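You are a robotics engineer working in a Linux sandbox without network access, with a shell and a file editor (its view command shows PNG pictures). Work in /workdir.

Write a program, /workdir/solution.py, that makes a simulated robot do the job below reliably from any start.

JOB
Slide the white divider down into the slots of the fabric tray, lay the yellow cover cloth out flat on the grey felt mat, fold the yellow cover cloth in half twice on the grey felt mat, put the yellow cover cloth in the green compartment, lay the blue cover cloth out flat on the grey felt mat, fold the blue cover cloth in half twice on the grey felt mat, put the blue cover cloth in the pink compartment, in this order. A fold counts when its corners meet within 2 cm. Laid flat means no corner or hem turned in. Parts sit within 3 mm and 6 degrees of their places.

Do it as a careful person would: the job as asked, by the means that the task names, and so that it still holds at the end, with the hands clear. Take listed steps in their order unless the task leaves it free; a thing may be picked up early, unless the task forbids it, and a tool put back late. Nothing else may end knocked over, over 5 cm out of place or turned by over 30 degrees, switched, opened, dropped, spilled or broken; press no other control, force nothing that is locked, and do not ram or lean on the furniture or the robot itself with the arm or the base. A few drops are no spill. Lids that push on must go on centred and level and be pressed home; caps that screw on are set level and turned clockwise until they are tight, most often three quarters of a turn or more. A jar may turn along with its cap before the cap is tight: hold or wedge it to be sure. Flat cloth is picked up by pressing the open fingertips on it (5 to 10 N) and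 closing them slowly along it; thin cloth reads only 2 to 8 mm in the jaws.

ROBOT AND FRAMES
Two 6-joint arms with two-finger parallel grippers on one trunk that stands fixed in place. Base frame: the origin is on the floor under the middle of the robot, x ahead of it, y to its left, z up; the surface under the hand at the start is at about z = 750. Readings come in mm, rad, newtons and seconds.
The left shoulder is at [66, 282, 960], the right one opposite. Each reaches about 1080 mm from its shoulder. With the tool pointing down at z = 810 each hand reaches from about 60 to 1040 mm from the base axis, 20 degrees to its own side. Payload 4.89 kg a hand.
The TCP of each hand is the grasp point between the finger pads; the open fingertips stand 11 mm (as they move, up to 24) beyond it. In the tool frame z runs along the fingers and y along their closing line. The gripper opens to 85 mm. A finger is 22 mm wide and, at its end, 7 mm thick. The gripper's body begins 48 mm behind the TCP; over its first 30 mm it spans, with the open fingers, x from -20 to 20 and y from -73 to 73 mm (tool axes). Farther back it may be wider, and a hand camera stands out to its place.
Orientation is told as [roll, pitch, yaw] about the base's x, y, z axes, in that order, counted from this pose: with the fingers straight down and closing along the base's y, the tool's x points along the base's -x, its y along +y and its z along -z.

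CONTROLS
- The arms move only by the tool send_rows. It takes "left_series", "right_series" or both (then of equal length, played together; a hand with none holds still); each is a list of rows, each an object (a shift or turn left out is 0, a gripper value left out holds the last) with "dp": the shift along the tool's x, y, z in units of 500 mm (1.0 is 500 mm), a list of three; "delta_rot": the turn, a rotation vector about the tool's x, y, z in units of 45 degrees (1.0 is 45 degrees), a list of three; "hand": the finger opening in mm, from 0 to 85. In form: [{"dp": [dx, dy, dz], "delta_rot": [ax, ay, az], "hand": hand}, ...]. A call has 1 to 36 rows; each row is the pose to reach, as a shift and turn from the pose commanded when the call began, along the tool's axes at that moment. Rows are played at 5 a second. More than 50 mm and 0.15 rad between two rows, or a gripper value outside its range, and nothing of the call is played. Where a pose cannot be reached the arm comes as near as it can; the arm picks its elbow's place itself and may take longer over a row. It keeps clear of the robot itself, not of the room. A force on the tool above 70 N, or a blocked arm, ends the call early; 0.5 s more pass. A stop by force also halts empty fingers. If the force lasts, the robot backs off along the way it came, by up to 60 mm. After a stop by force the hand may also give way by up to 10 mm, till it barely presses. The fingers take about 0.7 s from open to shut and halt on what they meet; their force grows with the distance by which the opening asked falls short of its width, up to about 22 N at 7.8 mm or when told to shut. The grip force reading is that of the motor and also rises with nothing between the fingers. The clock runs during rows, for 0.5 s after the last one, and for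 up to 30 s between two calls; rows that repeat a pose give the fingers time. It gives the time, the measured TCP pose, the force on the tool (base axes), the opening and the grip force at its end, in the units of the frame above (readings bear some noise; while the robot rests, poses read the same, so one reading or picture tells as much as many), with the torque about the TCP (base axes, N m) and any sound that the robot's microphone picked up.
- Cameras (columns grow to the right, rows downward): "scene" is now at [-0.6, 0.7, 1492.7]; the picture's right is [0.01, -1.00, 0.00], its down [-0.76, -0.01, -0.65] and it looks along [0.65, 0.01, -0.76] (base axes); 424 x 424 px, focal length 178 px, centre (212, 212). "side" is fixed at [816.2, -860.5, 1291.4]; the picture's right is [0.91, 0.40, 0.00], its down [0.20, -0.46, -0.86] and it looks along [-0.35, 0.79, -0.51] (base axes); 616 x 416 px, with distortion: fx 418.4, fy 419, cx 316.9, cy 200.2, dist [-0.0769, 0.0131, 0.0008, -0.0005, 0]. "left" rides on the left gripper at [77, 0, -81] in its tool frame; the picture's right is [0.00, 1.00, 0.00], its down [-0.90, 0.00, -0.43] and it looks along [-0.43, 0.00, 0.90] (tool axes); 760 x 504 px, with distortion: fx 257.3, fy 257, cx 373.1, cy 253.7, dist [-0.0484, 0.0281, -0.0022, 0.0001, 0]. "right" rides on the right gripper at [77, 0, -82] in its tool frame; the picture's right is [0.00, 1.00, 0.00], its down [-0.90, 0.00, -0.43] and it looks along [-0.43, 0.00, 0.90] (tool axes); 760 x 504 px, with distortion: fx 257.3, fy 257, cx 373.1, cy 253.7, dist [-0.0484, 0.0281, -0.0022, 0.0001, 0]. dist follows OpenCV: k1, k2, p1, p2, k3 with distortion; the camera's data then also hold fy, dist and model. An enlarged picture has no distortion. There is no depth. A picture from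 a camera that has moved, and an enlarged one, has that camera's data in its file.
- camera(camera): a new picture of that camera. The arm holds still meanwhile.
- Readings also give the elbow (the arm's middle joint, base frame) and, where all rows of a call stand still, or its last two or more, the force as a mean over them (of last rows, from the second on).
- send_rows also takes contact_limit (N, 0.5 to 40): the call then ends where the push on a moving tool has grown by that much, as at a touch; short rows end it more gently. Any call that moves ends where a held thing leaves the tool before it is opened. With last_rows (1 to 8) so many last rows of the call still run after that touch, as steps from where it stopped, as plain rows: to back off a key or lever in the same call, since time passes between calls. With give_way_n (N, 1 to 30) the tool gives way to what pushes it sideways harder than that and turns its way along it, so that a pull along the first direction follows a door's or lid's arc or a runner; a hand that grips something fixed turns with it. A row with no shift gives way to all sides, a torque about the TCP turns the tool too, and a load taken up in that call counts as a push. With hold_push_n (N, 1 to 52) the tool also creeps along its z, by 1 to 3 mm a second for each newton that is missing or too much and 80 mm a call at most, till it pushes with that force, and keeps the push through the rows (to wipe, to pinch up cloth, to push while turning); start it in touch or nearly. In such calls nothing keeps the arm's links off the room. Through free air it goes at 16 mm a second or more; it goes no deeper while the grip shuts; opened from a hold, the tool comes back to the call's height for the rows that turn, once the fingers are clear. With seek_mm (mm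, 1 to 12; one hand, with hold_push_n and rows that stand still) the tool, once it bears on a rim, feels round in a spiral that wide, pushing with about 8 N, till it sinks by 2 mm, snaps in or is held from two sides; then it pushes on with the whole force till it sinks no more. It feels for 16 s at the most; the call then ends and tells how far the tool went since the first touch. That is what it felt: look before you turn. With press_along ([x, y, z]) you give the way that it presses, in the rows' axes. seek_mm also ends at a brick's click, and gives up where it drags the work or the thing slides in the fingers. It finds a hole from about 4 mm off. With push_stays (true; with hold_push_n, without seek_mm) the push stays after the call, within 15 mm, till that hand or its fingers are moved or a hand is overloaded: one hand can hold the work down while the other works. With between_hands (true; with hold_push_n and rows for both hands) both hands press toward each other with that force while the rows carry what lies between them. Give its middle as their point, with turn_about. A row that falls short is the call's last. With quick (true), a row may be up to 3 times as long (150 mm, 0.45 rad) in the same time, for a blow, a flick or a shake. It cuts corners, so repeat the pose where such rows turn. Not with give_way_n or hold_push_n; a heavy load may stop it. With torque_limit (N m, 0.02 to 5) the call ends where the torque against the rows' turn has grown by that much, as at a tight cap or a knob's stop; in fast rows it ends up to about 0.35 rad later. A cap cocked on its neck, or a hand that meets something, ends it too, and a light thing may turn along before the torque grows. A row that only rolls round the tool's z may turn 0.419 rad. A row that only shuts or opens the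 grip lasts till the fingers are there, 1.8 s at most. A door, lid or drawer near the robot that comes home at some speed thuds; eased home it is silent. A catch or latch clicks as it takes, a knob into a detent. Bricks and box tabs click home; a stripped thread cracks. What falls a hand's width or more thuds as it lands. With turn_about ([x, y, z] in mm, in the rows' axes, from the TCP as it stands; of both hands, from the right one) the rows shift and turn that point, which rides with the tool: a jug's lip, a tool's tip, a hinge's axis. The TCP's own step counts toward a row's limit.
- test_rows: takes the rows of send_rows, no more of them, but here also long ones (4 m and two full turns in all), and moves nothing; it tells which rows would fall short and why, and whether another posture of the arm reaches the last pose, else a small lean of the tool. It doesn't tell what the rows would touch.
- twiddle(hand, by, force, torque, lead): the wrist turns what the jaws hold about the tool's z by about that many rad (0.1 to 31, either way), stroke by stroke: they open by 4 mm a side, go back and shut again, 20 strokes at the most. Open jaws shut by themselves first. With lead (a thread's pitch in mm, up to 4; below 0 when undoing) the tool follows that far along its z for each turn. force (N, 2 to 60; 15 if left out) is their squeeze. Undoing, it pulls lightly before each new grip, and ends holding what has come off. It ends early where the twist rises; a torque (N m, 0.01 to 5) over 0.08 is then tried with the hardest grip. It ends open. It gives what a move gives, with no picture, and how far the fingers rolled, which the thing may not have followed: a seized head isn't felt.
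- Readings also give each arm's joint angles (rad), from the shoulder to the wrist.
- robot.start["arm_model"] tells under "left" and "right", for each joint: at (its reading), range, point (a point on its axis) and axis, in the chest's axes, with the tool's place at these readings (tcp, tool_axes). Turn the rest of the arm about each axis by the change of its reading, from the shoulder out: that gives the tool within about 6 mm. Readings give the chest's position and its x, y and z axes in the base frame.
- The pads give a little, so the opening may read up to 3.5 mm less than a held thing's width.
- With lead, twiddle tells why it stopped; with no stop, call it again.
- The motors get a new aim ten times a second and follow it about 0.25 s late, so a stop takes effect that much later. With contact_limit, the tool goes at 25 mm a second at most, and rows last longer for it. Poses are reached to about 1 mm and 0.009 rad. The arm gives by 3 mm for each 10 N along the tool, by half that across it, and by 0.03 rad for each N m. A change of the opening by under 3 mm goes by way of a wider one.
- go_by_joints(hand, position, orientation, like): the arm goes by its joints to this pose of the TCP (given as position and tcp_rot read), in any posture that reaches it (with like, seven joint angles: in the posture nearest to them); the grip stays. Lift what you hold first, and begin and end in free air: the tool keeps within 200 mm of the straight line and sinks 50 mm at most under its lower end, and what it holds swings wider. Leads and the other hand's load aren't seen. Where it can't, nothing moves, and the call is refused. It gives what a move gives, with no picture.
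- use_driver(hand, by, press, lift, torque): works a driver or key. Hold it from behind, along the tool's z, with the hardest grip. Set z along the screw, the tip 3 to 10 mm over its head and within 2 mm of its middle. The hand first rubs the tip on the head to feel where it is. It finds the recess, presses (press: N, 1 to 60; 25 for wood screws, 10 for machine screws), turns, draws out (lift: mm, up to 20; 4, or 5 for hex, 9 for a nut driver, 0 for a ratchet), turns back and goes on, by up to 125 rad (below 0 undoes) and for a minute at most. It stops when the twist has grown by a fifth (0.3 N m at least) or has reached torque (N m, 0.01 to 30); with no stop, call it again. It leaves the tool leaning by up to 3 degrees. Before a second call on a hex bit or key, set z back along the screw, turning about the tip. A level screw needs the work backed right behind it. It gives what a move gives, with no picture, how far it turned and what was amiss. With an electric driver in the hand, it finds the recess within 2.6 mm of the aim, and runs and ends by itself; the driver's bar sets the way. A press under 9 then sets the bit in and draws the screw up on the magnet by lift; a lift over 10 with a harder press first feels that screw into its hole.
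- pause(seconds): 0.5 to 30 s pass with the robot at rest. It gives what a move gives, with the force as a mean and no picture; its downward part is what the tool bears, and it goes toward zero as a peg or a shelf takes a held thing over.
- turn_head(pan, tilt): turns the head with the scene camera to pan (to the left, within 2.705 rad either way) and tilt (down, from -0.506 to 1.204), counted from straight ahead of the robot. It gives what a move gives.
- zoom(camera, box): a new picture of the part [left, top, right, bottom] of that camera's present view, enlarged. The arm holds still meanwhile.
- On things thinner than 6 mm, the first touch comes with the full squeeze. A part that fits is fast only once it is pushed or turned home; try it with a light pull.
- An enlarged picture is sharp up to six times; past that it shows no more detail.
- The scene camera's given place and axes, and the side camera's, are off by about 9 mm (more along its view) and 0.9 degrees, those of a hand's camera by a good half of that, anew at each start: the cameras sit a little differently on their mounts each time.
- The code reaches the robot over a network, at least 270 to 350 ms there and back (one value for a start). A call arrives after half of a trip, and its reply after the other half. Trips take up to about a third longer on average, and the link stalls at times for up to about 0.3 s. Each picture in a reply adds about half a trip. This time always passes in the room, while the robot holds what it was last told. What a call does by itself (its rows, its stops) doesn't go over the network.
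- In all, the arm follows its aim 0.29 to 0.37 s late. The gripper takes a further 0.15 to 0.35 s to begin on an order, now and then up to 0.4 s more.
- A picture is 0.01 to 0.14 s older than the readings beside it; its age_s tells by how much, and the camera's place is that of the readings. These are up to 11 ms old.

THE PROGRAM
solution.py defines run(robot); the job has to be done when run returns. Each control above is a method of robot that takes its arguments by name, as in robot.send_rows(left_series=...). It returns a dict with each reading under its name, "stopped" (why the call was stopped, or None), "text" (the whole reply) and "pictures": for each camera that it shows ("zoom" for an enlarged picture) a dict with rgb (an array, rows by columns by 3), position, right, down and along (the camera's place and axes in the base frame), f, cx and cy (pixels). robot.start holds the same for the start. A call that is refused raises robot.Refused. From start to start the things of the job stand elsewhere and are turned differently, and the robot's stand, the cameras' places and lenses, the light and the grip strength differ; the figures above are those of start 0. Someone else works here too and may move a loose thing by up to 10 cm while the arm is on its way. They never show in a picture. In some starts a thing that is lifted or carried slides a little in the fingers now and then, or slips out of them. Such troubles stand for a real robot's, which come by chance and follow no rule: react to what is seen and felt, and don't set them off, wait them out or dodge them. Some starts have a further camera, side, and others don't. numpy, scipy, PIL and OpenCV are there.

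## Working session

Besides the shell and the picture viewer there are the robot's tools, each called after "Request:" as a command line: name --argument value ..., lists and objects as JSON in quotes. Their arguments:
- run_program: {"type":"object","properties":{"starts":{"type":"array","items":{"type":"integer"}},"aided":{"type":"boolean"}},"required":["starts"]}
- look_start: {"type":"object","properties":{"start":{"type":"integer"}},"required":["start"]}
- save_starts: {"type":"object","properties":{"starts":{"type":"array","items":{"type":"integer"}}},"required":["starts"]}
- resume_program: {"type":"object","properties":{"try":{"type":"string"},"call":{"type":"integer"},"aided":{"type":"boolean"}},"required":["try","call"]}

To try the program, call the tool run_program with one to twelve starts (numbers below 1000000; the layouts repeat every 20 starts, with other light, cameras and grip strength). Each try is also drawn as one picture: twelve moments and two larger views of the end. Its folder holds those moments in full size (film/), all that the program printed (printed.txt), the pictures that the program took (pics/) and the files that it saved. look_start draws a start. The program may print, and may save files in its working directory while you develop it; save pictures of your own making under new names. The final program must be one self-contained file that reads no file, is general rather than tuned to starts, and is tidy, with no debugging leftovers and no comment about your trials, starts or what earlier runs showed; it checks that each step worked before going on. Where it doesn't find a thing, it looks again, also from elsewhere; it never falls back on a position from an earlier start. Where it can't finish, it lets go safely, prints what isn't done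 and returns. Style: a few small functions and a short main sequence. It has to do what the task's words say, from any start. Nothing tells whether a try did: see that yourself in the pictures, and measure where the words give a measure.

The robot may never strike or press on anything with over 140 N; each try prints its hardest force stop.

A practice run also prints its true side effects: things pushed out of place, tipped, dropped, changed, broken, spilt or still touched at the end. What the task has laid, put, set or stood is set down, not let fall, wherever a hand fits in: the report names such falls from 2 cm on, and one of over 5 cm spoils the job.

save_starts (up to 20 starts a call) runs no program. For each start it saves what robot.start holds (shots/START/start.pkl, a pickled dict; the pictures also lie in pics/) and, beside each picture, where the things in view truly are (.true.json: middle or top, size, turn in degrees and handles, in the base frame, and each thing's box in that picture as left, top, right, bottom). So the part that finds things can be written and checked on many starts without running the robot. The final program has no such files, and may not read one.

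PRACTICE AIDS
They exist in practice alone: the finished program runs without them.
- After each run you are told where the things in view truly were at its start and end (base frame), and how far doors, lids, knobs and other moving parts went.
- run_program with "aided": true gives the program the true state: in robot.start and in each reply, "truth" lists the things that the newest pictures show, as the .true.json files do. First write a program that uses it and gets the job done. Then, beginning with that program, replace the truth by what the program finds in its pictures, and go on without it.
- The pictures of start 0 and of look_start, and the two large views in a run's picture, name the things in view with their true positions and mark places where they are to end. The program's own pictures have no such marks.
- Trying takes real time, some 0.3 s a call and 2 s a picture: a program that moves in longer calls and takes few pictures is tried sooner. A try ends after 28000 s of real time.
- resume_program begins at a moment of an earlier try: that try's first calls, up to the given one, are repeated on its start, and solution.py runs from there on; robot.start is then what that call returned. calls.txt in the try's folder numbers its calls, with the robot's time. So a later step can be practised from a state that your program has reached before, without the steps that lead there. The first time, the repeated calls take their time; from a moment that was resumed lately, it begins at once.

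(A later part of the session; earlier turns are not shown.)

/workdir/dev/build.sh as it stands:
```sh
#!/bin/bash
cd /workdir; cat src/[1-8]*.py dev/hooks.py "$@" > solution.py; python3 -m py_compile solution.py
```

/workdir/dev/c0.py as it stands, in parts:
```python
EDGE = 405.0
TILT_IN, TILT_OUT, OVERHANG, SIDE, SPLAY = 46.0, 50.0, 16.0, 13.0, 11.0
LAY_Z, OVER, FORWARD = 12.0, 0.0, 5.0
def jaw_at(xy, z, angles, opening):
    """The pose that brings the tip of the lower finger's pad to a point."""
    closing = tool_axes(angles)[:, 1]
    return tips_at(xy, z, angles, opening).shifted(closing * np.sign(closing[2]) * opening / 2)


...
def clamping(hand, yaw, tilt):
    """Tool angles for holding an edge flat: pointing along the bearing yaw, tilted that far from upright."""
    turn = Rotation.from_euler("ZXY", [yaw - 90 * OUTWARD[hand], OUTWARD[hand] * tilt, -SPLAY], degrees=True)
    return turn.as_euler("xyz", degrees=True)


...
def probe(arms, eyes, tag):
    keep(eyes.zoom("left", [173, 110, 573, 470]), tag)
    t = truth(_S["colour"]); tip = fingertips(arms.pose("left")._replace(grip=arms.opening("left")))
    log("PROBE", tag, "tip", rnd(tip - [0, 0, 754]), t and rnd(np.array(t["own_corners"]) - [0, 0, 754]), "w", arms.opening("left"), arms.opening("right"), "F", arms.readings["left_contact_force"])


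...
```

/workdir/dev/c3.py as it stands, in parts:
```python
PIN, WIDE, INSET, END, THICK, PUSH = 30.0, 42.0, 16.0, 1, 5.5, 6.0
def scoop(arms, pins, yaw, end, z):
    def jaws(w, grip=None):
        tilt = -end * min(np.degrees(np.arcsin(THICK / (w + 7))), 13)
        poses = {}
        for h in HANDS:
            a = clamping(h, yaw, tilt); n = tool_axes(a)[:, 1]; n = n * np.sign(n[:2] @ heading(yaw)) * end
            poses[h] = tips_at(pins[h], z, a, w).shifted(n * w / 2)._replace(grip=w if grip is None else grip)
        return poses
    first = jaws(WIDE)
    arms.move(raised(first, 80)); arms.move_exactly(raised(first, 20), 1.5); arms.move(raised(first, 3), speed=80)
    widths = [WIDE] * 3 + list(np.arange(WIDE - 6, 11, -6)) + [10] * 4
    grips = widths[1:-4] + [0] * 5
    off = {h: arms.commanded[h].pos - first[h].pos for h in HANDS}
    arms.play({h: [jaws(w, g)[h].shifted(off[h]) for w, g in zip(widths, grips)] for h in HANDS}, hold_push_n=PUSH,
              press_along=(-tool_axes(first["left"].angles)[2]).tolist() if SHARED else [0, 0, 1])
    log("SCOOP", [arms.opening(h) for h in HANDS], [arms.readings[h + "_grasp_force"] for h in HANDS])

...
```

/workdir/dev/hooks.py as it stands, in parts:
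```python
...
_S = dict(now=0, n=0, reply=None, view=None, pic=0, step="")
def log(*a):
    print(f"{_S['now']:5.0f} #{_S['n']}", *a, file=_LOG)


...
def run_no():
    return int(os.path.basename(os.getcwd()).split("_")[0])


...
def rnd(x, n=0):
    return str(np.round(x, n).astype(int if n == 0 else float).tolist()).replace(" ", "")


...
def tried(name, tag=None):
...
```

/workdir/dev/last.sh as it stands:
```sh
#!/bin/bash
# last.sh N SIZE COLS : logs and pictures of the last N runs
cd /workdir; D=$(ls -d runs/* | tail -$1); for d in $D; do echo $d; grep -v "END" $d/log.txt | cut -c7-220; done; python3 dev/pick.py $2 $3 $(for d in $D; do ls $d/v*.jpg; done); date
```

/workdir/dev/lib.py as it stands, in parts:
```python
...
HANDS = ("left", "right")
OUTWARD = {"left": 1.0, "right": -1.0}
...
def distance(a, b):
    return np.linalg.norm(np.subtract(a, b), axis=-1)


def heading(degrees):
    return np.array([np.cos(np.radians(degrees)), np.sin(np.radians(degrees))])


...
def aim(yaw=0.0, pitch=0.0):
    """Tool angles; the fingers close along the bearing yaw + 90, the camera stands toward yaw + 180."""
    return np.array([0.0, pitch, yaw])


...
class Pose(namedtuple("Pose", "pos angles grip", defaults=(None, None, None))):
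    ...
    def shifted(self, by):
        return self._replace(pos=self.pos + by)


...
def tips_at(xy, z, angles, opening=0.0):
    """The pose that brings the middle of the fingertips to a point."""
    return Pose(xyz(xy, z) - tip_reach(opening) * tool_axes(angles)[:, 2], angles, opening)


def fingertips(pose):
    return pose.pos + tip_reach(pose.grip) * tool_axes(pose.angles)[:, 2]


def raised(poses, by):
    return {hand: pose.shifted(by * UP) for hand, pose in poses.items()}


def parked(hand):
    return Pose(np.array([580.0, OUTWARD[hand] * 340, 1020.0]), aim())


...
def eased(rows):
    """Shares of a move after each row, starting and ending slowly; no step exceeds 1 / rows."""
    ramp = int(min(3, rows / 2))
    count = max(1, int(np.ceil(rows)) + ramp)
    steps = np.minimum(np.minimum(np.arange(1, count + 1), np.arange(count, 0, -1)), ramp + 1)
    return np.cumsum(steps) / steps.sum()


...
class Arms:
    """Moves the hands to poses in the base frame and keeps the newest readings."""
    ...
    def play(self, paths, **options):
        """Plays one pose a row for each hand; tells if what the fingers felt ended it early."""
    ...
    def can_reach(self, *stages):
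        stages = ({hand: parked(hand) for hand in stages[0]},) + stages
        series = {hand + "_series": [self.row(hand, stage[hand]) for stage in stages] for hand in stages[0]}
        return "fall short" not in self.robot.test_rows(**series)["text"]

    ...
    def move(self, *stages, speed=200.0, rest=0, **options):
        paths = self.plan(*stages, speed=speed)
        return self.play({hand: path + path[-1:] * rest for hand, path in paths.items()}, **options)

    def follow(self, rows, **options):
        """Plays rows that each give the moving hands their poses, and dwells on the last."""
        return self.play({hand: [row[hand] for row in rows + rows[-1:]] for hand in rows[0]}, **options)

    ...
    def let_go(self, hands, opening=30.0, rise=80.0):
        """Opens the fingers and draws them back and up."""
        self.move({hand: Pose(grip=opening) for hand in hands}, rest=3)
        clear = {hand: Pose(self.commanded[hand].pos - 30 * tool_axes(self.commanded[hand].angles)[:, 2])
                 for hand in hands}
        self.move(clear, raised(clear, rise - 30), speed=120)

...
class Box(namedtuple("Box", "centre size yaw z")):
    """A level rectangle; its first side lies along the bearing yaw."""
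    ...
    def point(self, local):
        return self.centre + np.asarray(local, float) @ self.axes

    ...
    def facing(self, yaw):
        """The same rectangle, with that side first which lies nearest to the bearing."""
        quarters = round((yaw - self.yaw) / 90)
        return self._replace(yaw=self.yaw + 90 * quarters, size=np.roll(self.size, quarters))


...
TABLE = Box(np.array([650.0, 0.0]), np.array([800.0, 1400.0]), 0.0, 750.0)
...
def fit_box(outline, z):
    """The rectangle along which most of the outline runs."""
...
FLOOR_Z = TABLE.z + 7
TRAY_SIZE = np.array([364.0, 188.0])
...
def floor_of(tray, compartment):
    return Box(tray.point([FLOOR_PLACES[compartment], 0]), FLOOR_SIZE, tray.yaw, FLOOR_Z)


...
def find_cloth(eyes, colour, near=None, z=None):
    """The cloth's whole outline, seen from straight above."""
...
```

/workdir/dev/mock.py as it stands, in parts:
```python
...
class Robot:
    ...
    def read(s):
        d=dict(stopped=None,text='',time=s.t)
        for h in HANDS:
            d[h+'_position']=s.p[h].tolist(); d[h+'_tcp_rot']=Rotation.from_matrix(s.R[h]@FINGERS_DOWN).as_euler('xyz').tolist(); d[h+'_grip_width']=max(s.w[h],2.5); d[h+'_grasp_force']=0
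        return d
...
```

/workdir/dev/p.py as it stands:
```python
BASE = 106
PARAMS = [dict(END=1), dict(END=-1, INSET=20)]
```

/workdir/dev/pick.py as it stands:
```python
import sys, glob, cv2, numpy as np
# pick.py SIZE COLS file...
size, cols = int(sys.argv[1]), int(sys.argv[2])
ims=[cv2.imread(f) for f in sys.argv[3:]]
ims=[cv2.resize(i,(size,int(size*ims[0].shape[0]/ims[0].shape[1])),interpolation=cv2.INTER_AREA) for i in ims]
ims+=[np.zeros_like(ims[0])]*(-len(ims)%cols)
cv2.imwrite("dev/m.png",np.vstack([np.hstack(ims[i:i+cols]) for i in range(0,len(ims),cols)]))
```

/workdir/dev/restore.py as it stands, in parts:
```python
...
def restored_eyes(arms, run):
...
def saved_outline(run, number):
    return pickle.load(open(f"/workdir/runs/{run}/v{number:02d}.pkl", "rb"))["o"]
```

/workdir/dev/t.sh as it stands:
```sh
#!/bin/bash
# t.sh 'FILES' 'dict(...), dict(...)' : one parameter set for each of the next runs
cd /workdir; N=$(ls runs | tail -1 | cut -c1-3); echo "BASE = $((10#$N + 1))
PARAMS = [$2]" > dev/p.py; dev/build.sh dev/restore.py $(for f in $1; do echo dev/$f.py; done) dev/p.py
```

```bash
cd /workdir; cat > dev/c4.py <<'EOF'

DRAG_N, DRAG_IN, END_TILT, END_Z, TOE, OPEN = 5.0, 32.0, 8.0, 14.0, 80.0, 30.0

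def slide_to_edge(arms, eyes, colour, box):
    """box.yaw points away from the side that is to overhang."""
    mat = eyes.mat
    goal = np.array([EDGE - OVERHANG + box.size[0] / 2, mat.centre[1] + 10])
    def on(t):
        now = box._replace(centre=box.centre + t * (goal - box.centre), yaw=box.yaw * max(0, 1 - 1.25 * t))
        return {"left": tips_at(now.point([DRAG_IN - box.size[0] / 2, 0]), mat.z + 9, aim(now.yaw), 80)}
    arms.move({**raised(on(0), 70), "right": parked("right")})
    arms.move(on(0), speed=80)
    rows = max(distance(goal, box.centre) / 8, abs(box.yaw) / 4)
    arms.follow([on(t) for t in (0, 0, 0, 0, *eased(rows), 1)], hold_push_n=DRAG_N)
    arms.move(raised({"left": arms.commanded["left"]}, 60), speed=100)
    return find_cloth(eyes, colour, goal)

def clamp(arms, eyes, box):
    at = {h: np.array([EDGE - 3, box.point([-box.size[0] / 2, s * (box.size[1] / 2 - SIDE)])[1]]) for h, s in OUTWARD.items()}
    def jaws(dx, z, w, tilt=TILT_IN):
        return {h: jaw_at(at[h] + [dx, 0], TABLE.z + z, clamping(h, box.yaw, tilt), w) for h in HANDS}
    arms.move({h: p.shifted([0, 30 * OUTWARD[h], 0]) for h, p in jaws(20, 120, 50, 15).items()}, jaws(-26, 16, 50, 38), jaws(-22, -24, 50, 40))
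    arms.move(jaws(-3, -22, 50, 42), speed=60)
    arms.move(jaws(-3, -8, 50, 45), jaws(-1, 2, 50), jaws(FORWARD, 6, 50), speed=40)
    widths = [50, 50, 38, 26, 14, 0, 0, 0]
    arms.play({h: [jaws(FORWARD, 7, w)[h]._replace(grip=g) for w, g in zip(widths, widths[1:] + [0])] for h in HANDS})
    probe(arms, eyes, "shut")
    return {h: at[h] + [FORWARD, 0] for h in HANDS}

def stow(arms, eyes, colour, outline, floor):
    mat = eyes.mat
    if SLIDE:
        outline = slide_to_edge(arms, eyes, colour, fit_box(outline, mat.z).facing(-90))
    box = fit_box(outline, mat.z).facing(0); u, v = box.axes
    log("NEAR", rnd(box.point([-box.size[0] / 2, 0])), box.yaw)
    at = clamp(arms, eyes, box)
    span, grip = distance(at["left"], at["right"]), (at["left"] + at["right"]) / 2
    yaw = floor.facing(0).yaw
    hang = (box.point([box.size[0] / 2, 0]) - grip) @ u

    def swung(toe, z, yaw, t, up=0, low=(46, 8)):
        run = np.interp(t, [0, 0.3, 0.6, 1], [1, 0.86, 0.6, 0.2]) * hang
        height = np.interp(t, [0, 0.3, 0.6, 1], [low[1], 0.42 * hang, 0.68 * hang, hang])
        return {h: tips_at(toe - run * heading(yaw) + s * span / 2 * heading(yaw + 90), z + height + up, clamping(h, yaw, low[0] + t * (35 - low[0]))) for h, s in OUTWARD.items()}

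    toe, goal = grip + hang * u, floor.centre + TOE * heading(yaw)
    arms.follow([swung(toe, mat.z, box.yaw, t) for t in eased(10)])
    arms.move(swung(toe, mat.z, box.yaw, 1, 70), swung(goal - 10 * heading(yaw), FLOOR_Z, yaw, 1, 70), speed=110, rest=3)
    probe(arms, eyes, "hanging")
    arms.move(swung(goal - 10 * heading(yaw), FLOOR_Z, yaw, 1, 10), swung(goal, FLOOR_Z, yaw, 1), speed=60)
    arms.follow([swung(goal, FLOOR_Z, yaw, 1 - t, low=(END_TILT, END_Z)) for t in eased(12)])
    probe(arms, eyes, "laid")
    arms.let_go(HANDS, OPEN)
    return find_cloth(eyes, colour, floor.centre, FLOOR_Z + 8)

SLIDE = True
tried("stow", "stow")

@guarded
def run(robot):
    P = PARAMS[run_no() - BASE]; log("PARAMS", P); globals().update(P)
    arms = Arms(robot); eyes = restored_eyes(arms, "093_start29"); mat = eyes.mat; colour = _S["colour"] = "yellow"
    tray = Box(np.array([633.4, -314.8]), TRAY_SIZE, 0.2, FLOOR_Z)
    stow(arms, eyes, colour, saved_outline(*P.get("saved", ("104_start29", 9))), floor_of(tray, P.get("into", "green")))
EOF
dev/t.sh "c0 c4" 'dict()'
```

```text
(no output)
```

Request:
resume_program --try "104_start29" --call 160 --aided true

```text
start 29: the program ran to its end; ended at 461 s after 21 calls; force stops 0; side effects: none; picture: runs/108_start29/film.png
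truly, at the start (base frame, mm): white divider middle [547.0, -490.0, 779.0], turned 24.0 degrees; yellow cover cloth middle [556.0, 307.0, 767.0], its own corners [[517.0, 301.0, 752.0], [540.0, 397.0, 751.0], [505.0, 247.0, 774.0], [600.0, 181.0, 751.0]], 27% lying open; grey felt mat top [625.0, -15.0, 754.0], turned -90.0 degrees; green compartment top [723.0, -315.0, 757.0], turned -90.0 degrees; blue cover cloth middle [750.0, 308.0, 766.0], its own corners [[645.0, 335.0, 751.0], [712.0, 268.0, 751.0], [785.0, 182.0, 751.0], [804.0, 389.0, 751.0]], 35% lying open; pink compartment top [544.0, -315.0, 757.0], turned -90.0 degrees; fabric tray middle [633.0, -315.0, 770.0], turned -90.0 degrees; light switch rocker middle [1036.0, 200.0, 1143.0], turned to 7.0 degrees (shut -7.0, open 7.0); slotted stand middle [547.0, -490.0, 760.0], turned -66.0 degrees
truly, at the end (base frame, mm): white divider middle [633.0, -314.0, 780.0], turned -90.0 degrees; yellow cover cloth middle [693.0, -250.0, 781.0], its own corners [[750.0, -231.0, 789.0], [676.0, -137.0, 758.0], [741.0, -204.0, 806.0], [585.0, -271.0, 758.0]], 33% lying open; grey felt mat top [625.0, -15.0, 754.0], turned -90.0 degrees; green compartment top [722.0, -315.0, 757.0], turned -90.0 degrees; blue cover cloth middle [750.0, 308.0, 766.0], its own corners [[645.0, 335.0, 751.0], [712.0, 268.0, 751.0], [785.0, 182.0, 751.0], [804.0, 389.0, 751.0]], 35% lying open; pink compartment top [543.0, -315.0, 757.0], turned -90.0 degrees; fabric tray middle [633.0, -315.0, 770.0], turned -90.0 degrees; slotted stand middle [546.0, -489.0, 760.0], turned -66.0 degrees
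truly, parts that move: light switch rocker turns from -7 (shut) to 7 (open) degrees: 7 at the start, 7 to 7 on the way, 7 at the end
```

```bash
cd /workdir; dev/last.sh 1 400 3
```

```text
runs/108_start29
#0 PARAMS {}
#6 SEEN v1 yellow after stow A=0.34 box[213,149] around[241,159] short[23,11,60,22] dent-45 | open 0.35 top 797 SPREAD 205 flat205 [[115,2,5],[44,14,5],[-70,3,1],[-89,-19,-1]]
#6 NEAR [411,-4] 3.8280008424746863
#11 PROBE shut tip [407,58,3] [[601,70,1],[530,82,1],[413,71,-3],[395,49,16]] w 1.5 0.0 F [0.1, 0.2, 0.7]
#14 PROBE hanging tip [749,-254,289] [[749,-228,53],[676,-136,4],[740,-213,36],[739,-262,304]] w 1.5 0.0 F [0.1, 0.2, -0.6]
#17 PROBE laid tip [587,-254,17] [[749,-229,37],[676,-137,4],[739,-203,53],[584,-262,35]] w 1.5 0.0 F [0.1, 0.1, 1.3]
#21 SEEN v5 yellow after stow A=0.34 box[229,198] around[267,235] short[20,30,0,27] dent-99 | open 0.33 top 814 SPREAD 176 flat170 [[62,-20,39],[-12,74,8],[53,7,56],[-103,-60,8]]
#21 RESULT stow True
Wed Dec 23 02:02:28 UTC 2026
```

View /workdir/dev/m.png

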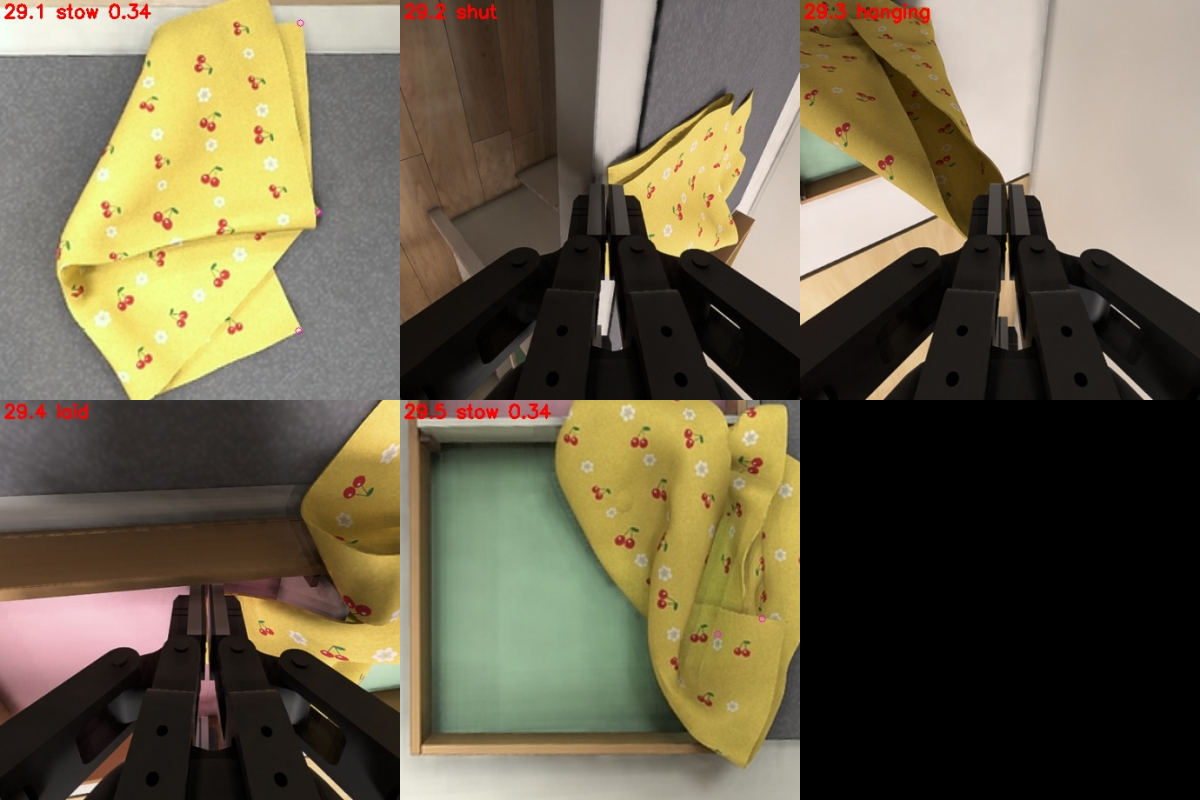

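```bash
cd /workdir; cat runs/106_start29/log.txt runs/107_start29/log.txt | cut -c1-250; ls runs/106_start29/pics runs/107_start29/pics; python3 dev/pick.py 460 3 runs/106_start29/v0[1-3].jpg runs/107_start29/v0[1-3].jpg
```

```text
    0 #0 PARAMS {'END': 1}
  409 #4 SCOOP [4.2, 8.4] [28.4, 25.9]
  409 #5 PROBE pinched tip [641,20,4] [[645,33,0],[644,28,1],[642,30,3],[643,27,6]] w 4.2 8.4 F [2.2, -0.3, 4.8]
  419 #8 PROBE hanging tip [672,-261,177] [[597,-177,1],[599,-175,1],[673,-251,176],[673,-254,180]] w 4.2 8.0 F [-0.1, 0.4, -0.4]
  427 #11 PROBE laid tip [763,-261,13] [[596,-189,7],[599,-189,10],[764,-251,12],[763,-254,16]] w 4.2 8.3 F [0.4, 0.0, 0.1]
  438 #15 SEEN v4 yellow after stow A=0.30 box[214,213] around[221,221] short[1,34,0,46] dent-86 | open 0.3 top 823 SPREAD 199 flat199 [[-95,32,10],[-92,32,13],[94,-31,8],[93,-34,12]]
  438 #15 RESULT stow True
  438 #15 END
    0 #0 PARAMS {'END': -1, 'INSET': 20}
  409 #4 SCOOP [9.8, 6.8] [25.2, 13.4]
  409 #5 PROBE pinched tip [553,17,4] [[665,34,1],[667,32,1],[669,28,7],[664,25,11]] w 9.8 6.8 F [-0.8, -0.1, 4.5]
  419 #8 PROBE hanging tip [772,-265,178] [[772,-246,49],[774,-248,50],[777,-266,50],[785,-256,69]] w 9.8 6.4 F [-0.1, 0.2, -0.5]
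  427 #11 PROBE laid tip [680,-265,14] [[755,-244,4],[790,-261,4],[799,-263,4],[788,-258,13]] w 9.8 6.4 F [0.3, -1.1, 1.2]
  438 #15 SEEN v4 yellow after stow A=0.29 box[180,148] around[186,155] short[2,1,1,23] dent-31 | open 0.25 top 782 SPREAD 51 flat51 [[-30,14,8],[8,-5,8],[16,-7,8],[5,-2,17]]
  438 #15 RESULT stow True
  438 #15 END
runs/106_start29/pics:
200_zoom.json
200_zoom.png
205_zoom.json
205_zoom.png
209_zoom.json
209_zoom.png
212_zoom.json
212_zoom.png
216_zoom.json
216_zoom.png

runs/107_start29/pics:
200_zoom.json
200_zoom.png
205_zoom.json
205_zoom.png
209_zoom.json
209_zoom.png
212_zoom.json
212_zoom.png
216_zoom.json
216_zoom.png
```

View /workdir/dev/m.png

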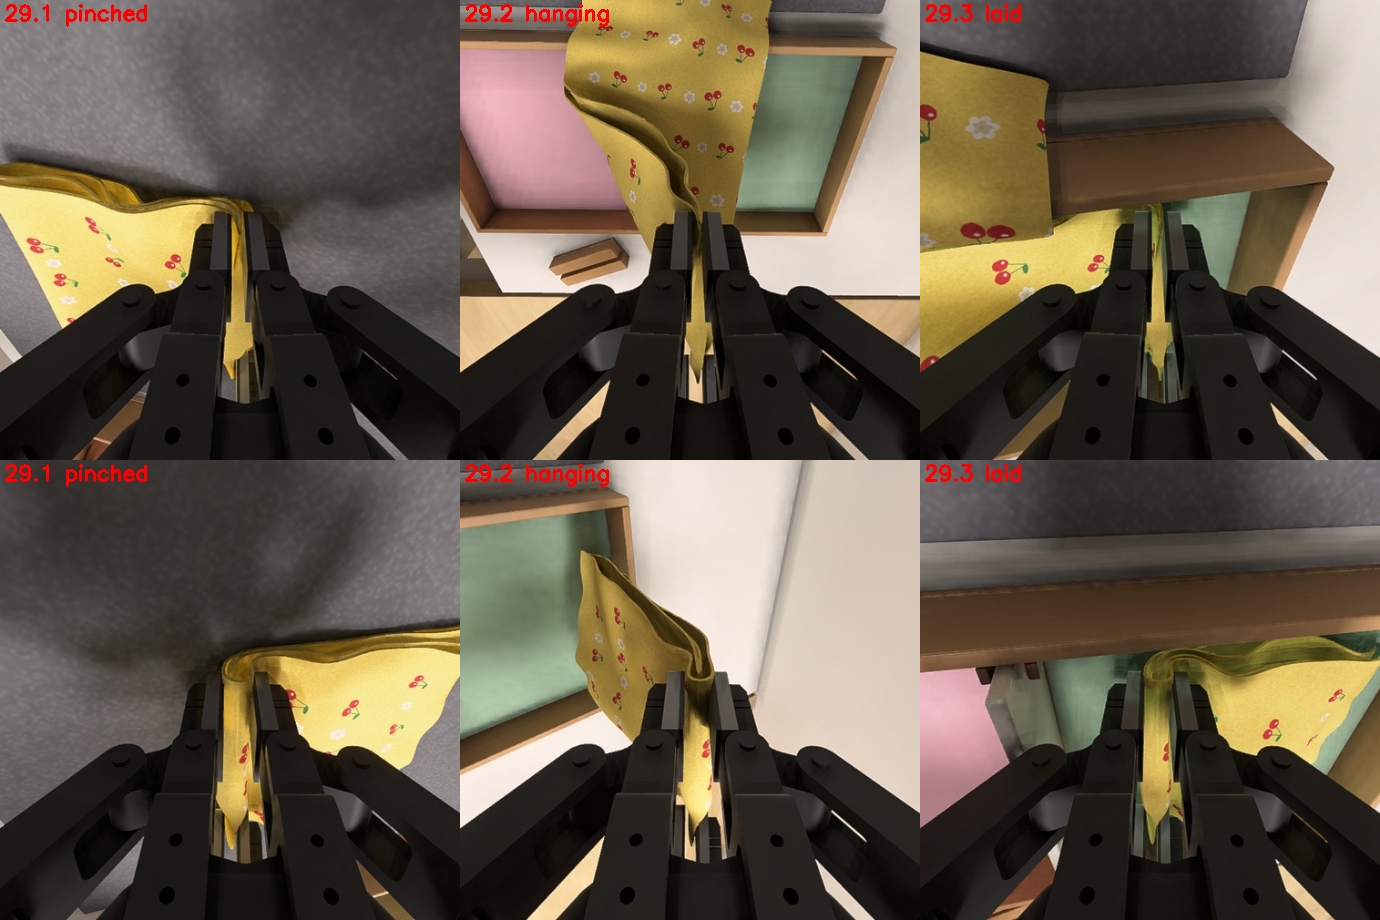

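```bash
cd /workdir; cat > dev/c5.py <<'EOF'

INSET, END = 18.0, -1
WAY_IN = [(-28, 188, 40), (-24, 146, 36), (30, 128, 30), (72, 95, 24), (105, 50, 16), (130, 14, 8)]

def stow(arms, eyes, colour, outline, floor):
    mat = eyes.mat
    box = fit_box(outline, mat.z).facing(0); u, v = box.axes
    span = box.size[1] - 2 * INSET
    floor = floor.facing(0)
    def held(xy, z, yaw, tilt):
        return {h: tips_at(xy + s * span / 2 * heading(yaw + 90), z, clamping(h, yaw, tilt)) for h, s in OUTWARD.items()}
    def inside(d, h, tilt):
        return held(floor.point([floor.size[0] / 2 - d, 0]), floor.z + h, floor.yaw, tilt)
    if TEST:
        for d, h in ((-40, 190), (-28, 188), (-24, 146), (30, 128), (72, 95), (105, 50)):
            log("REACH", d, h, [t for t in (15, 25, 32, 40, 48) if arms.can_reach(inside(130, 150, t), inside(d, h, t))])
    scoop(arms, {h: box.point([PIN - box.size[0] / 2, s * span / 2]) for h, s in OUTWARD.items()}, box.yaw, END, mat.z + THICK + 2)
    grip = np.mean([fingertips(arms.commanded[h]._replace(grip=0))[:2] for h in HANDS], axis=0)
    probe(arms, eyes, "pinched")
    arms.follow([held(grip + np.interp(t, [0, 0.3, 0.6, 1], [0, 18, 48, 100]) * u, mat.z + np.interp(t, [0, 0.3, 0.6, 1], [12, 50, 80, 125]), box.yaw, 12 + 26 * t) for t in eased(10)])
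    arms.move(held(grip + 110 * u, mat.z + 190, box.yaw, 40), inside(*WAY_IN[0]), speed=120, rest=3)
    probe(arms, eyes, "hanging")
    arms.move(inside(*WAY_IN[1]), speed=70)
    way = np.array(WAY_IN[1:], float)
    arms.follow([inside(*(np.interp(t * (len(way) - 1), range(len(way)), c) for c in way.T)) for t in eased(18)])
    probe(arms, eyes, "laid")
    arms.let_go(HANDS, 30)
    return find_cloth(eyes, colour, floor.centre, FLOOR_Z + 8)

TEST = False
tried("stow", "stow")

@guarded
def run(robot):
    P = PARAMS[run_no() - BASE]; log("PARAMS", P); globals().update(P)
    arms = Arms(robot); eyes = restored_eyes(arms, "093_start29"); mat = eyes.mat; colour = _S["colour"] = "yellow"
    tray = Box(np.array([633.4, -314.8]), TRAY_SIZE, 0.2, FLOOR_Z)
    stow(arms, eyes, colour, saved_outline(*P.get("saved", ("104_start29", 9))), floor_of(tray, P.get("into", "green")))
EOF
dev/t.sh "c0 c3 c5" 'dict(TEST=True), dict(into="pink", PIN=34, WIDE=46)'
```

```text
(no output)
```

Request:
resume_program --try "104_start29" --call 160 --aided true

```text
start 29: the program ran to its end; ended at 450 s after 45 calls; force stops 0; side effects: none; picture: runs/109_start29/film.png
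truly, at the start (base frame, mm): white divider middle [547.0, -490.0, 779.0], turned 24.0 degrees; yellow cover cloth middle [556.0, 307.0, 767.0], its own corners [[517.0, 301.0, 752.0], [540.0, 397.0, 751.0], [505.0, 247.0, 774.0], [600.0, 181.0, 751.0]], 27% lying open; grey felt mat top [625.0, -15.0, 754.0], turned -90.0 degrees; green compartment top [723.0, -315.0, 757.0], turned -90.0 degrees; blue cover cloth middle [750.0, 308.0, 766.0], its own corners [[645.0, 335.0, 751.0], [712.0, 268.0, 751.0], [785.0, 182.0, 751.0], [804.0, 389.0, 751.0]], 35% lying open; pink compartment top [544.0, -315.0, 757.0], turned -90.0 degrees; fabric tray middle [633.0, -315.0, 770.0], turned -90.0 degrees; light switch rocker middle [1036.0, 200.0, 1143.0], turned to 7.0 degrees (shut -7.0, open 7.0); slotted stand middle [547.0, -490.0, 760.0], turned -66.0 degrees
truly, at the end (base frame, mm): white divider middle [633.0, -314.0, 780.0], turned -90.0 degrees; yellow cover cloth middle [733.0, -313.0, 761.0], its own corners [[799.0, -240.0, 758.0], [801.0, -243.0, 758.0], [803.0, -260.0, 764.0], [787.0, -253.0, 767.0]], 28% lying open; grey felt mat top [625.0, -15.0, 754.0], turned -90.0 degrees; green compartment top [722.0, -315.0, 757.0], turned -90.0 degrees; blue cover cloth middle [750.0, 308.0, 766.0], its own corners [[645.0, 335.0, 751.0], [712.0, 268.0, 751.0], [785.0, 182.0, 751.0], [804.0, 389.0, 751.0]], 35% lying open; pink compartment top [543.0, -315.0, 757.0], turned -90.0 degrees; fabric tray middle [633.0, -315.0, 770.0], turned -90.0 degrees; slotted stand middle [546.0, -489.0, 760.0], turned -66.0 degrees
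truly, parts that move: light switch rocker turns from -7 (shut) to 7 (open) degrees: 7 at the start, 7 to 7 on the way, 7 at the end
```

Request:
resume_program --try "104_start29" --call 160 --aided true

```text
start 29: the program ran to its end; ended at 440 s after 16 calls; force stops 0; side effects: none; picture: runs/110_start29/film.png
truly, at the start (base frame, mm): white divider middle [547.0, -490.0, 779.0], turned 24.0 degrees; yellow cover cloth middle [556.0, 307.0, 767.0], its own corners [[517.0, 301.0, 752.0], [540.0, 397.0, 751.0], [505.0, 247.0, 774.0], [600.0, 181.0, 751.0]], 27% lying open; grey felt mat top [625.0, -15.0, 754.0], turned -90.0 degrees; green compartment top [723.0, -315.0, 757.0], turned -90.0 degrees; blue cover cloth middle [750.0, 308.0, 766.0], its own corners [[645.0, 335.0, 751.0], [712.0, 268.0, 751.0], [785.0, 182.0, 751.0], [804.0, 389.0, 751.0]], 35% lying open; pink compartment top [544.0, -315.0, 757.0], turned -90.0 degrees; fabric tray middle [633.0, -315.0, 770.0], turned -90.0 degrees; light switch rocker middle [1036.0, 200.0, 1143.0], turned to 7.0 degrees (shut -7.0, open 7.0); slotted stand middle [547.0, -490.0, 760.0], turned -66.0 degrees
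truly, at the end (base frame, mm): white divider middle [633.0, -314.0, 780.0], turned -90.0 degrees; yellow cover cloth middle [555.0, -315.0, 761.0], its own corners [[622.0, -242.0, 758.0], [624.0, -245.0, 758.0], [626.0, -261.0, 765.0], [615.0, -258.0, 768.0]], 28% lying open; grey felt mat top [625.0, -15.0, 754.0], turned -90.0 degrees; green compartment top [722.0, -315.0, 757.0], turned -90.0 degrees; blue cover cloth middle [750.0, 308.0, 766.0], its own corners [[645.0, 335.0, 751.0], [712.0, 268.0, 751.0], [785.0, 182.0, 751.0], [804.0, 389.0, 751.0]], 35% lying open; pink compartment top [543.0, -315.0, 757.0], turned -90.0 degrees; fabric tray middle [633.0, -315.0, 770.0], turned -90.0 degrees; slotted stand middle [546.0, -489.0, 760.0], turned -66.0 degrees
truly, parts that move: light switch rocker turns from -7 (shut) to 7 (open) degrees: 7 at the start, 7 to 7 on the way, 7 at the end
```

```bash
cd /workdir; dev/last.sh 2 380 4
```

```text
runs/109_start29
#0 PARAMS {'TEST': True}
#5 REACH -40 190 []
#10 REACH -28 188 []
#15 REACH -24 146 []
#20 REACH 30 128 []
#25 REACH 72 95 []
#30 REACH 105 50 []
#34 SCOOP [9.7, 6.8] [25.8, 9.4]
#35 PROBE pinched tip [552,19,4] [[665,34,1],[668,32,1],[669,29,6],[664,26,11]] w 9.7 6.8 F [-1.9, 0.3, 6.7]
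#38 PROBE hanging tip [838,-264,188] [[839,-246,59],[841,-247,61],[845,-264,62],[852,-253,83]] w 9.0 6.1 F [0.5, -0.9, -0.2]
#41 PROBE laid tip [679,-264,15] [[799,-240,4],[801,-243,4],[803,-260,10],[787,-253,13]] w 9.1 6.1 F [-0.1, 0.5, 0.2]
#45 SEEN v4 yellow after stow A=0.29 box[178,148] around[185,170] short[0,2,1,1] dent-23 | open 0.28 top 773 SPREAD 21 flat20 [[2,9,8],[4,6,8],[6,-11,14],[-10,-4,17]]
#45 RESULT stow True
runs/110_start29
#0 PARAMS {'into': 'pink', 'PIN': 34, 'WIDE': 46}
#5 SCOOP [9.5, 4.4] [27.7, 28.1]
#6 PROBE pinched tip [555,19,4] [[667,35,1],[670,33,1],[672,33,6],[664,32,9]] w 9.5 4.4 F [-1.9, 0.1, 4.7]
#9 PROBE hanging tip [660,-262,189] [[661,-245,61],[664,-246,64],[668,-264,64],[672,-254,84]] w 8.6 4.2 F [0.6, -1.0, -0.1]
#12 PROBE laid tip [503,-263,15] [[622,-242,4],[624,-245,4],[626,-261,11],[614,-258,13]] w 9.1 4.4 F [0.6, -0.5, 0.2]
#16 SEEN v4 yellow after stow A=0.25 box[141,139] around[151,142] short[7,3,1,6] dent-6 | open 0.28 top 772 SPREAD 21 flat19 [[0,10,8],[2,6,8],[4,-10,15],[-7,-6,18]]
#16 RESULT stow True
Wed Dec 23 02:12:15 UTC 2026
```

View /workdir/dev/m.png

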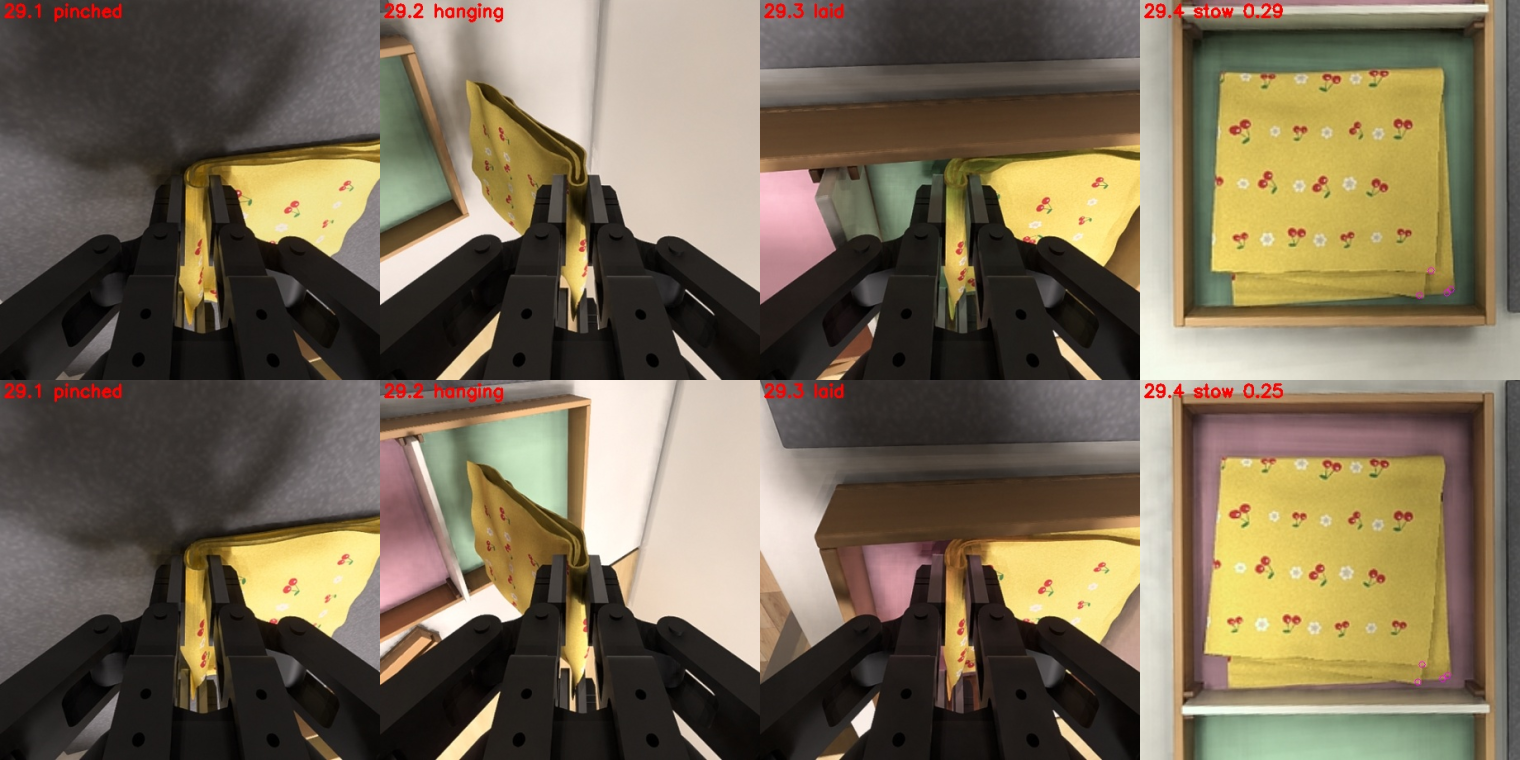

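```bash
cd /workdir; python3 - <<'EOF'
s=open('dev/c5.py').read()
s=s.replace('''    span = box.size[1] - 2 * INSET
''','''    span = box.size[1] - INSET - INSET_R
    box = box._replace(centre=box.point([0, (INSET_R - INSET) / 2]))
''').replace('''    arms.move(held(grip + 110 * u, mat.z + 190''','''    if SHORT:
        arms.move(held(grip + 110 * u, mat.z + 150, box.yaw, 40), speed=120, rest=2)
        return probe(arms, eyes, "hanging")
    arms.move(held(grip + 110 * u, mat.z + 190''').replace("TEST = False","TEST = SHORT = False\nINSET_R = 18")
open('dev/c5.py','w').write(s)
EOF
dev/t.sh "c0 c3 c5" 'dict(SHORT=True, PIN=32, WIDE=44, THICK=3.8, PUSH=8), dict(SHORT=True, PIN=32, WIDE=44, THICK=4.5, PUSH=8, INSET_R=30, INSET=15)'
```

```text
(no output)
```

Request:
resume_program --try "104_start29" --call 160 --aided true

```text
start 29: the program ran to its end; ended at 417 s after 9 calls; force stops 0; side effects: cherry cloth is still touched; picture: runs/111_start29/film.png
truly, at the start (base frame, mm): white divider middle [547.0, -490.0, 779.0], turned 24.0 degrees; yellow cover cloth middle [556.0, 307.0, 767.0], its own corners [[517.0, 301.0, 752.0], [540.0, 397.0, 751.0], [505.0, 247.0, 774.0], [600.0, 181.0, 751.0]], 27% lying open; grey felt mat top [625.0, -15.0, 754.0], turned -90.0 degrees; green compartment top [723.0, -315.0, 757.0], turned -90.0 degrees; blue cover cloth middle [750.0, 308.0, 766.0], its own corners [[645.0, 335.0, 751.0], [712.0, 268.0, 751.0], [785.0, 182.0, 751.0], [804.0, 389.0, 751.0]], 35% lying open; pink compartment top [544.0, -315.0, 757.0], turned -90.0 degrees; fabric tray middle [633.0, -315.0, 770.0], turned -90.0 degrees; light switch rocker middle [1036.0, 200.0, 1143.0], turned to 7.0 degrees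 (shut -7.0, open 7.0); slotted stand middle [547.0, -490.0, 760.0], turned -66.0 degrees
truly, at the end (base frame, mm): white divider middle [633.0, -314.0, 780.0], turned -90.0 degrees; yellow cover cloth middle [667.0, -38.0, 847.0], its own corners [[662.0, 29.0, 771.0], [664.0, 25.0, 773.0], [667.0, 7.0, 772.0], [675.0, 16.0, 791.0]], 7% lying open; grey felt mat top [625.0, -15.0, 754.0], turned -90.0 degrees; green compartment top [723.0, -315.0, 757.0], turned -90.0 degrees; blue cover cloth middle [750.0, 308.0, 766.0], its own corners [[645.0, 335.0, 751.0], [712.0, 268.0, 751.0], [785.0, 182.0, 751.0], [804.0, 389.0, 751.0]], 35% lying open; pink compartment top [544.0, -315.0, 757.0], turned -90.0 degrees; fabric tray middle [633.0, -315.0, 770.0], turned -90.0 degrees; slotted stand middle [546.0, -489.0, 760.0], turned -66.0 degrees
truly, parts that move: light switch rocker turns from -7 (shut) to 7 (open) degrees: 7 at the start, 7 to 7 on the way, 7 at the end
```

Request:
resume_program --try "104_start29" --call 160 --aided true

```text
start 29: the program ran to its end; ended at 416 s after 8 calls; force stops 0; side effects: cherry cloth is still touched; picture: runs/112_start29/film.png
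truly, at the start (base frame, mm): white divider middle [547.0, -490.0, 779.0], turned 24.0 degrees; yellow cover cloth middle [556.0, 307.0, 767.0], its own corners [[517.0, 301.0, 752.0], [540.0, 397.0, 751.0], [505.0, 247.0, 774.0], [600.0, 181.0, 751.0]], 27% lying open; grey felt mat top [625.0, -15.0, 754.0], turned -90.0 degrees; green compartment top [723.0, -315.0, 757.0], turned -90.0 degrees; blue cover cloth middle [750.0, 308.0, 766.0], its own corners [[645.0, 335.0, 751.0], [712.0, 268.0, 751.0], [785.0, 182.0, 751.0], [804.0, 389.0, 751.0]], 35% lying open; pink compartment top [544.0, -315.0, 757.0], turned -90.0 degrees; fabric tray middle [633.0, -315.0, 770.0], turned -90.0 degrees; light switch rocker middle [1036.0, 200.0, 1143.0], turned to 7.0 degrees (shut -7.0, open 7.0); slotted stand middle [547.0, -490.0, 760.0], turned -66.0 degrees
truly, at the end (base frame, mm): white divider middle [633.0, -314.0, 780.0], turned -90.0 degrees; yellow cover cloth middle [670.0, -34.0, 845.0], its own corners [[667.0, 38.0, 772.0], [671.0, 35.0, 773.0], [675.0, 10.0, 773.0], [680.0, 22.0, 795.0]], 7% lying open; grey felt mat top [625.0, -15.0, 754.0], turned -90.0 degrees; green compartment top [723.0, -315.0, 757.0], turned -90.0 degrees; blue cover cloth middle [750.0, 308.0, 766.0], its own corners [[645.0, 335.0, 751.0], [712.0, 268.0, 751.0], [785.0, 182.0, 751.0], [804.0, 389.0, 751.0]], 35% lying open; pink compartment top [544.0, -315.0, 757.0], turned -90.0 degrees; fabric tray middle [633.0, -315.0, 770.0], turned -90.0 degrees
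truly, parts that move: light switch rocker turns from -7 (shut) to 7 (open) degrees: 7 at the start, 7 to 7 on the way, 7 at the end
```

```bash
cd /workdir; dev/last.sh 2 380 4
```

```text
runs/111_start29
#0 PARAMS {'SHORT': True, 'PIN': 32, 'WIDE': 44, 'THICK': 3.8, 'PUSH': 8}
#5 SCOOP [9.9, 10.4] [27.7, 26.6]
#6 PROBE pinched tip [553,19,4] [[667,34,1],[669,32,1],[671,31,6],[661,31,10]] w 9.9 10.4 F [-3.3, 0.2, 9.1]
#9 PROBE hanging tip [663,18,145] [[665,29,17],[666,25,19],[670,7,18],[674,16,37]] w 9.5 4.5 F [-0.3, -3.0, 0.3]
#9 RESULT stow True
runs/112_start29
#0 PARAMS {'SHORT': True, 'PIN': 32, 'WIDE': 44, 'THICK': 4.5, 'PUSH': 8, 'INSET_R': 30, 'INSET': 15}
#4 SCOOP [9.0, 6.4] [27.0, 18.2]
#5 PROBE pinched tip [554,22,4] [[667,34,1],[669,33,1],[670,32,7],[662,32,10]] w 9.0 6.4 F [-2.6, 1.2, 6.4]
#8 PROBE hanging tip [664,21,146] [[665,38,18],[669,35,19],[674,10,19],[679,22,41]] w 8.5 3.7 F [0.5, -1.1, -0.2]
#8 RESULT stow True
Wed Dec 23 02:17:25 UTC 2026
```

```bash
cd /workdir; sed -i 's/grips = widths\[1:-4\] + \[0\] \* 5/grips = widths[1:-4] + [GRIP] * 5/' dev/c3.py; sed -i 's/clamping(h, yaw, tilt)) for h, s in OUTWARD.items()}$/clamping(h, yaw, tilt), GRIP) for h, s in OUTWARD.items()}/; s/^INSET_R = 18/INSET_R, GRIP = 18, 0/' dev/c5.py; grep -n GRIP dev/c5.py dev/c3.py
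dev/t.sh "c0 c3 c5" 'dict(SHORT=True, PIN=45, WIDE=57, THICK=3.8, PUSH=8), dict(SHORT=True, PIN=38, WIDE=50, THICK=3.8, PUSH=8, GRIP=8)'
```

```text
dev/c5.py:12:        return {h: tips_at(xy + s * span / 2 * heading(yaw + 90), z, clamping(h, yaw, tilt), GRIP) for h, s in OUTWARD.items()}
dev/c5.py:35:INSET_R, GRIP = 18, 0
dev/c3.py:15:    grips = widths[1:-4] + [GRIP] * 5
```

Request:
resume_program --try "104_start29" --call 160 --aided true

```text
start 29: the program ran to its end; ended at 416 s after 8 calls; force stops 0; side effects: cherry cloth is still touched; picture: runs/113_start29/film.png
truly, at the start (base frame, mm): white divider middle [547.0, -490.0, 779.0], turned 24.0 degrees; yellow cover cloth middle [556.0, 307.0, 767.0], its own corners [[517.0, 301.0, 752.0], [540.0, 397.0, 751.0], [505.0, 247.0, 774.0], [600.0, 181.0, 751.0]], 27% lying open; grey felt mat top [625.0, -15.0, 754.0], turned -90.0 degrees; green compartment top [723.0, -315.0, 757.0], turned -90.0 degrees; blue cover cloth middle [750.0, 308.0, 766.0], its own corners [[645.0, 335.0, 751.0], [712.0, 268.0, 751.0], [785.0, 182.0, 751.0], [804.0, 389.0, 751.0]], 35% lying open; pink compartment top [544.0, -315.0, 757.0], turned -90.0 degrees; fabric tray middle [633.0, -315.0, 770.0], turned -90.0 degrees; light switch rocker middle [1036.0, 200.0, 1143.0], turned to 7.0 degrees (shut -7.0, open 7.0); slotted stand middle [547.0, -490.0, 760.0], turned -66.0 degrees
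truly, at the end (base frame, mm): white divider middle [633.0, -314.0, 780.0], turned -90.0 degrees; yellow cover cloth middle [687.0, -35.0, 863.0], its own corners [[682.0, 13.0, 776.0], [684.0, 21.0, 797.0], [693.0, 28.0, 803.0], [705.0, 33.0, 820.0]], 10% lying open; grey felt mat top [625.0, -15.0, 754.0], turned -90.0 degrees; green compartment top [723.0, -315.0, 757.0], turned -90.0 degrees; blue cover cloth middle [750.0, 308.0, 766.0], its own corners [[645.0, 335.0, 751.0], [712.0, 268.0, 751.0], [785.0, 182.0, 751.0], [804.0, 389.0, 751.0]], 35% lying open; pink compartment top [544.0, -315.0, 757.0], turned -90.0 degrees; fabric tray middle [633.0, -315.0, 770.0], turned -90.0 degrees; slotted stand middle [546.0, -489.0, 760.0], turned -66.0 degrees
truly, parts that move: light switch rocker turns from -7 (shut) to 7 (open) degrees: 7 at the start, 7 to 7 on the way, 7 at the end
```

Request:
resume_program --try "104_start29" --call 160 --aided true

```text
start 29: the program ran to its end; ended at 417 s after 9 calls; force stops 0; side effects: cherry cloth is still touched; picture: runs/114_start29/film.png
truly, at the start (base frame, mm): white divider middle [547.0, -490.0, 779.0], turned 24.0 degrees; yellow cover cloth middle [556.0, 307.0, 767.0], its own corners [[517.0, 301.0, 752.0], [540.0, 397.0, 751.0], [505.0, 247.0, 774.0], [600.0, 181.0, 751.0]], 27% lying open; grey felt mat top [625.0, -15.0, 754.0], turned -90.0 degrees; green compartment top [723.0, -315.0, 757.0], turned -90.0 degrees; blue cover cloth middle [750.0, 308.0, 766.0], its own corners [[645.0, 335.0, 751.0], [712.0, 268.0, 751.0], [785.0, 182.0, 751.0], [804.0, 389.0, 751.0]], 35% lying open; pink compartment top [544.0, -315.0, 757.0], turned -90.0 degrees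; fabric tray middle [633.0, -315.0, 770.0], turned -90.0 degrees; light switch rocker middle [1036.0, 200.0, 1143.0], turned to 7.0 degrees (shut -7.0, open 7.0); slotted stand middle [547.0, -490.0, 760.0], turned -66.0 degrees
truly, at the end (base frame, mm): white divider middle [633.0, -314.0, 780.0], turned -90.0 degrees; yellow cover cloth middle [669.0, -78.0, 820.0], its own corners [[664.0, -35.0, 755.0], [668.0, -36.0, 755.0], [669.0, -48.0, 758.0], [680.0, -50.0, 755.0]], 10% lying open; grey felt mat top [625.0, -15.0, 754.0], turned -90.0 degrees; green compartment top [723.0, -315.0, 757.0], turned -90.0 degrees; blue cover cloth middle [750.0, 308.0, 766.0], its own corners [[645.0, 335.0, 751.0], [712.0, 268.0, 751.0], [785.0, 182.0, 751.0], [804.0, 389.0, 751.0]], 35% lying open; pink compartment top [544.0, -315.0, 757.0], turned -90.0 degrees; fabric tray middle [633.0, -315.0, 770.0], turned -90.0 degrees; slotted stand middle [546.0, -489.0, 760.0], turned -66.0 degrees
truly, parts that move: light switch rocker turns from -7 (shut) to 7 (open) degrees: 7 at the start, 7 to 7 on the way, 7 at the end
```

```bash
cd /workdir; dev/last.sh 2 380 4
```

```text
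runs/113_start29
#0 PARAMS {'SHORT': True, 'PIN': 45, 'WIDE': 57, 'THICK': 3.8, 'PUSH': 8}
#4 SCOOP [4.7, 6.9] [17.2, 5.6]
#5 PROBE pinched tip [566,18,4] [[663,33,1],[665,32,2],[666,33,4],[659,32,7]] w 4.7 6.9 F [-4.0, -1.9, 9.3]
#8 PROBE hanging tip [677,18,145] [[678,12,21],[685,21,43],[695,29,49],[705,33,66]] w 4.7 6.3 F [-0.2, -3.3, 0.6]
#8 RESULT stow True
runs/114_start29
#0 PARAMS {'SHORT': True, 'PIN': 38, 'WIDE': 50, 'THICK': 3.8, 'PUSH': 8, 'GRIP': 8}
#4 SCOOP [9.4, 9.2] [4.9, 4.9]
#5 PROBE pinched tip [560,19,4] [[668,34,1],[670,32,1],[670,30,6],[665,28,9]] w 9.4 9.2 F [-3.7, 0.3, 9.3]
#6 !! stopped in row 14 (left hand): the held thing left the tool; the commanded pose is now the measured one w=8.5,6.9
#9 PROBE hanging tip [668,19,150] [[664,-35,1],[668,-36,1],[669,-48,4],[680,-50,1]] w 8.5 6.9 F [-0.3, -0.2, 0.0]
#9 RESULT stow True
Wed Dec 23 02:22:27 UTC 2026
```

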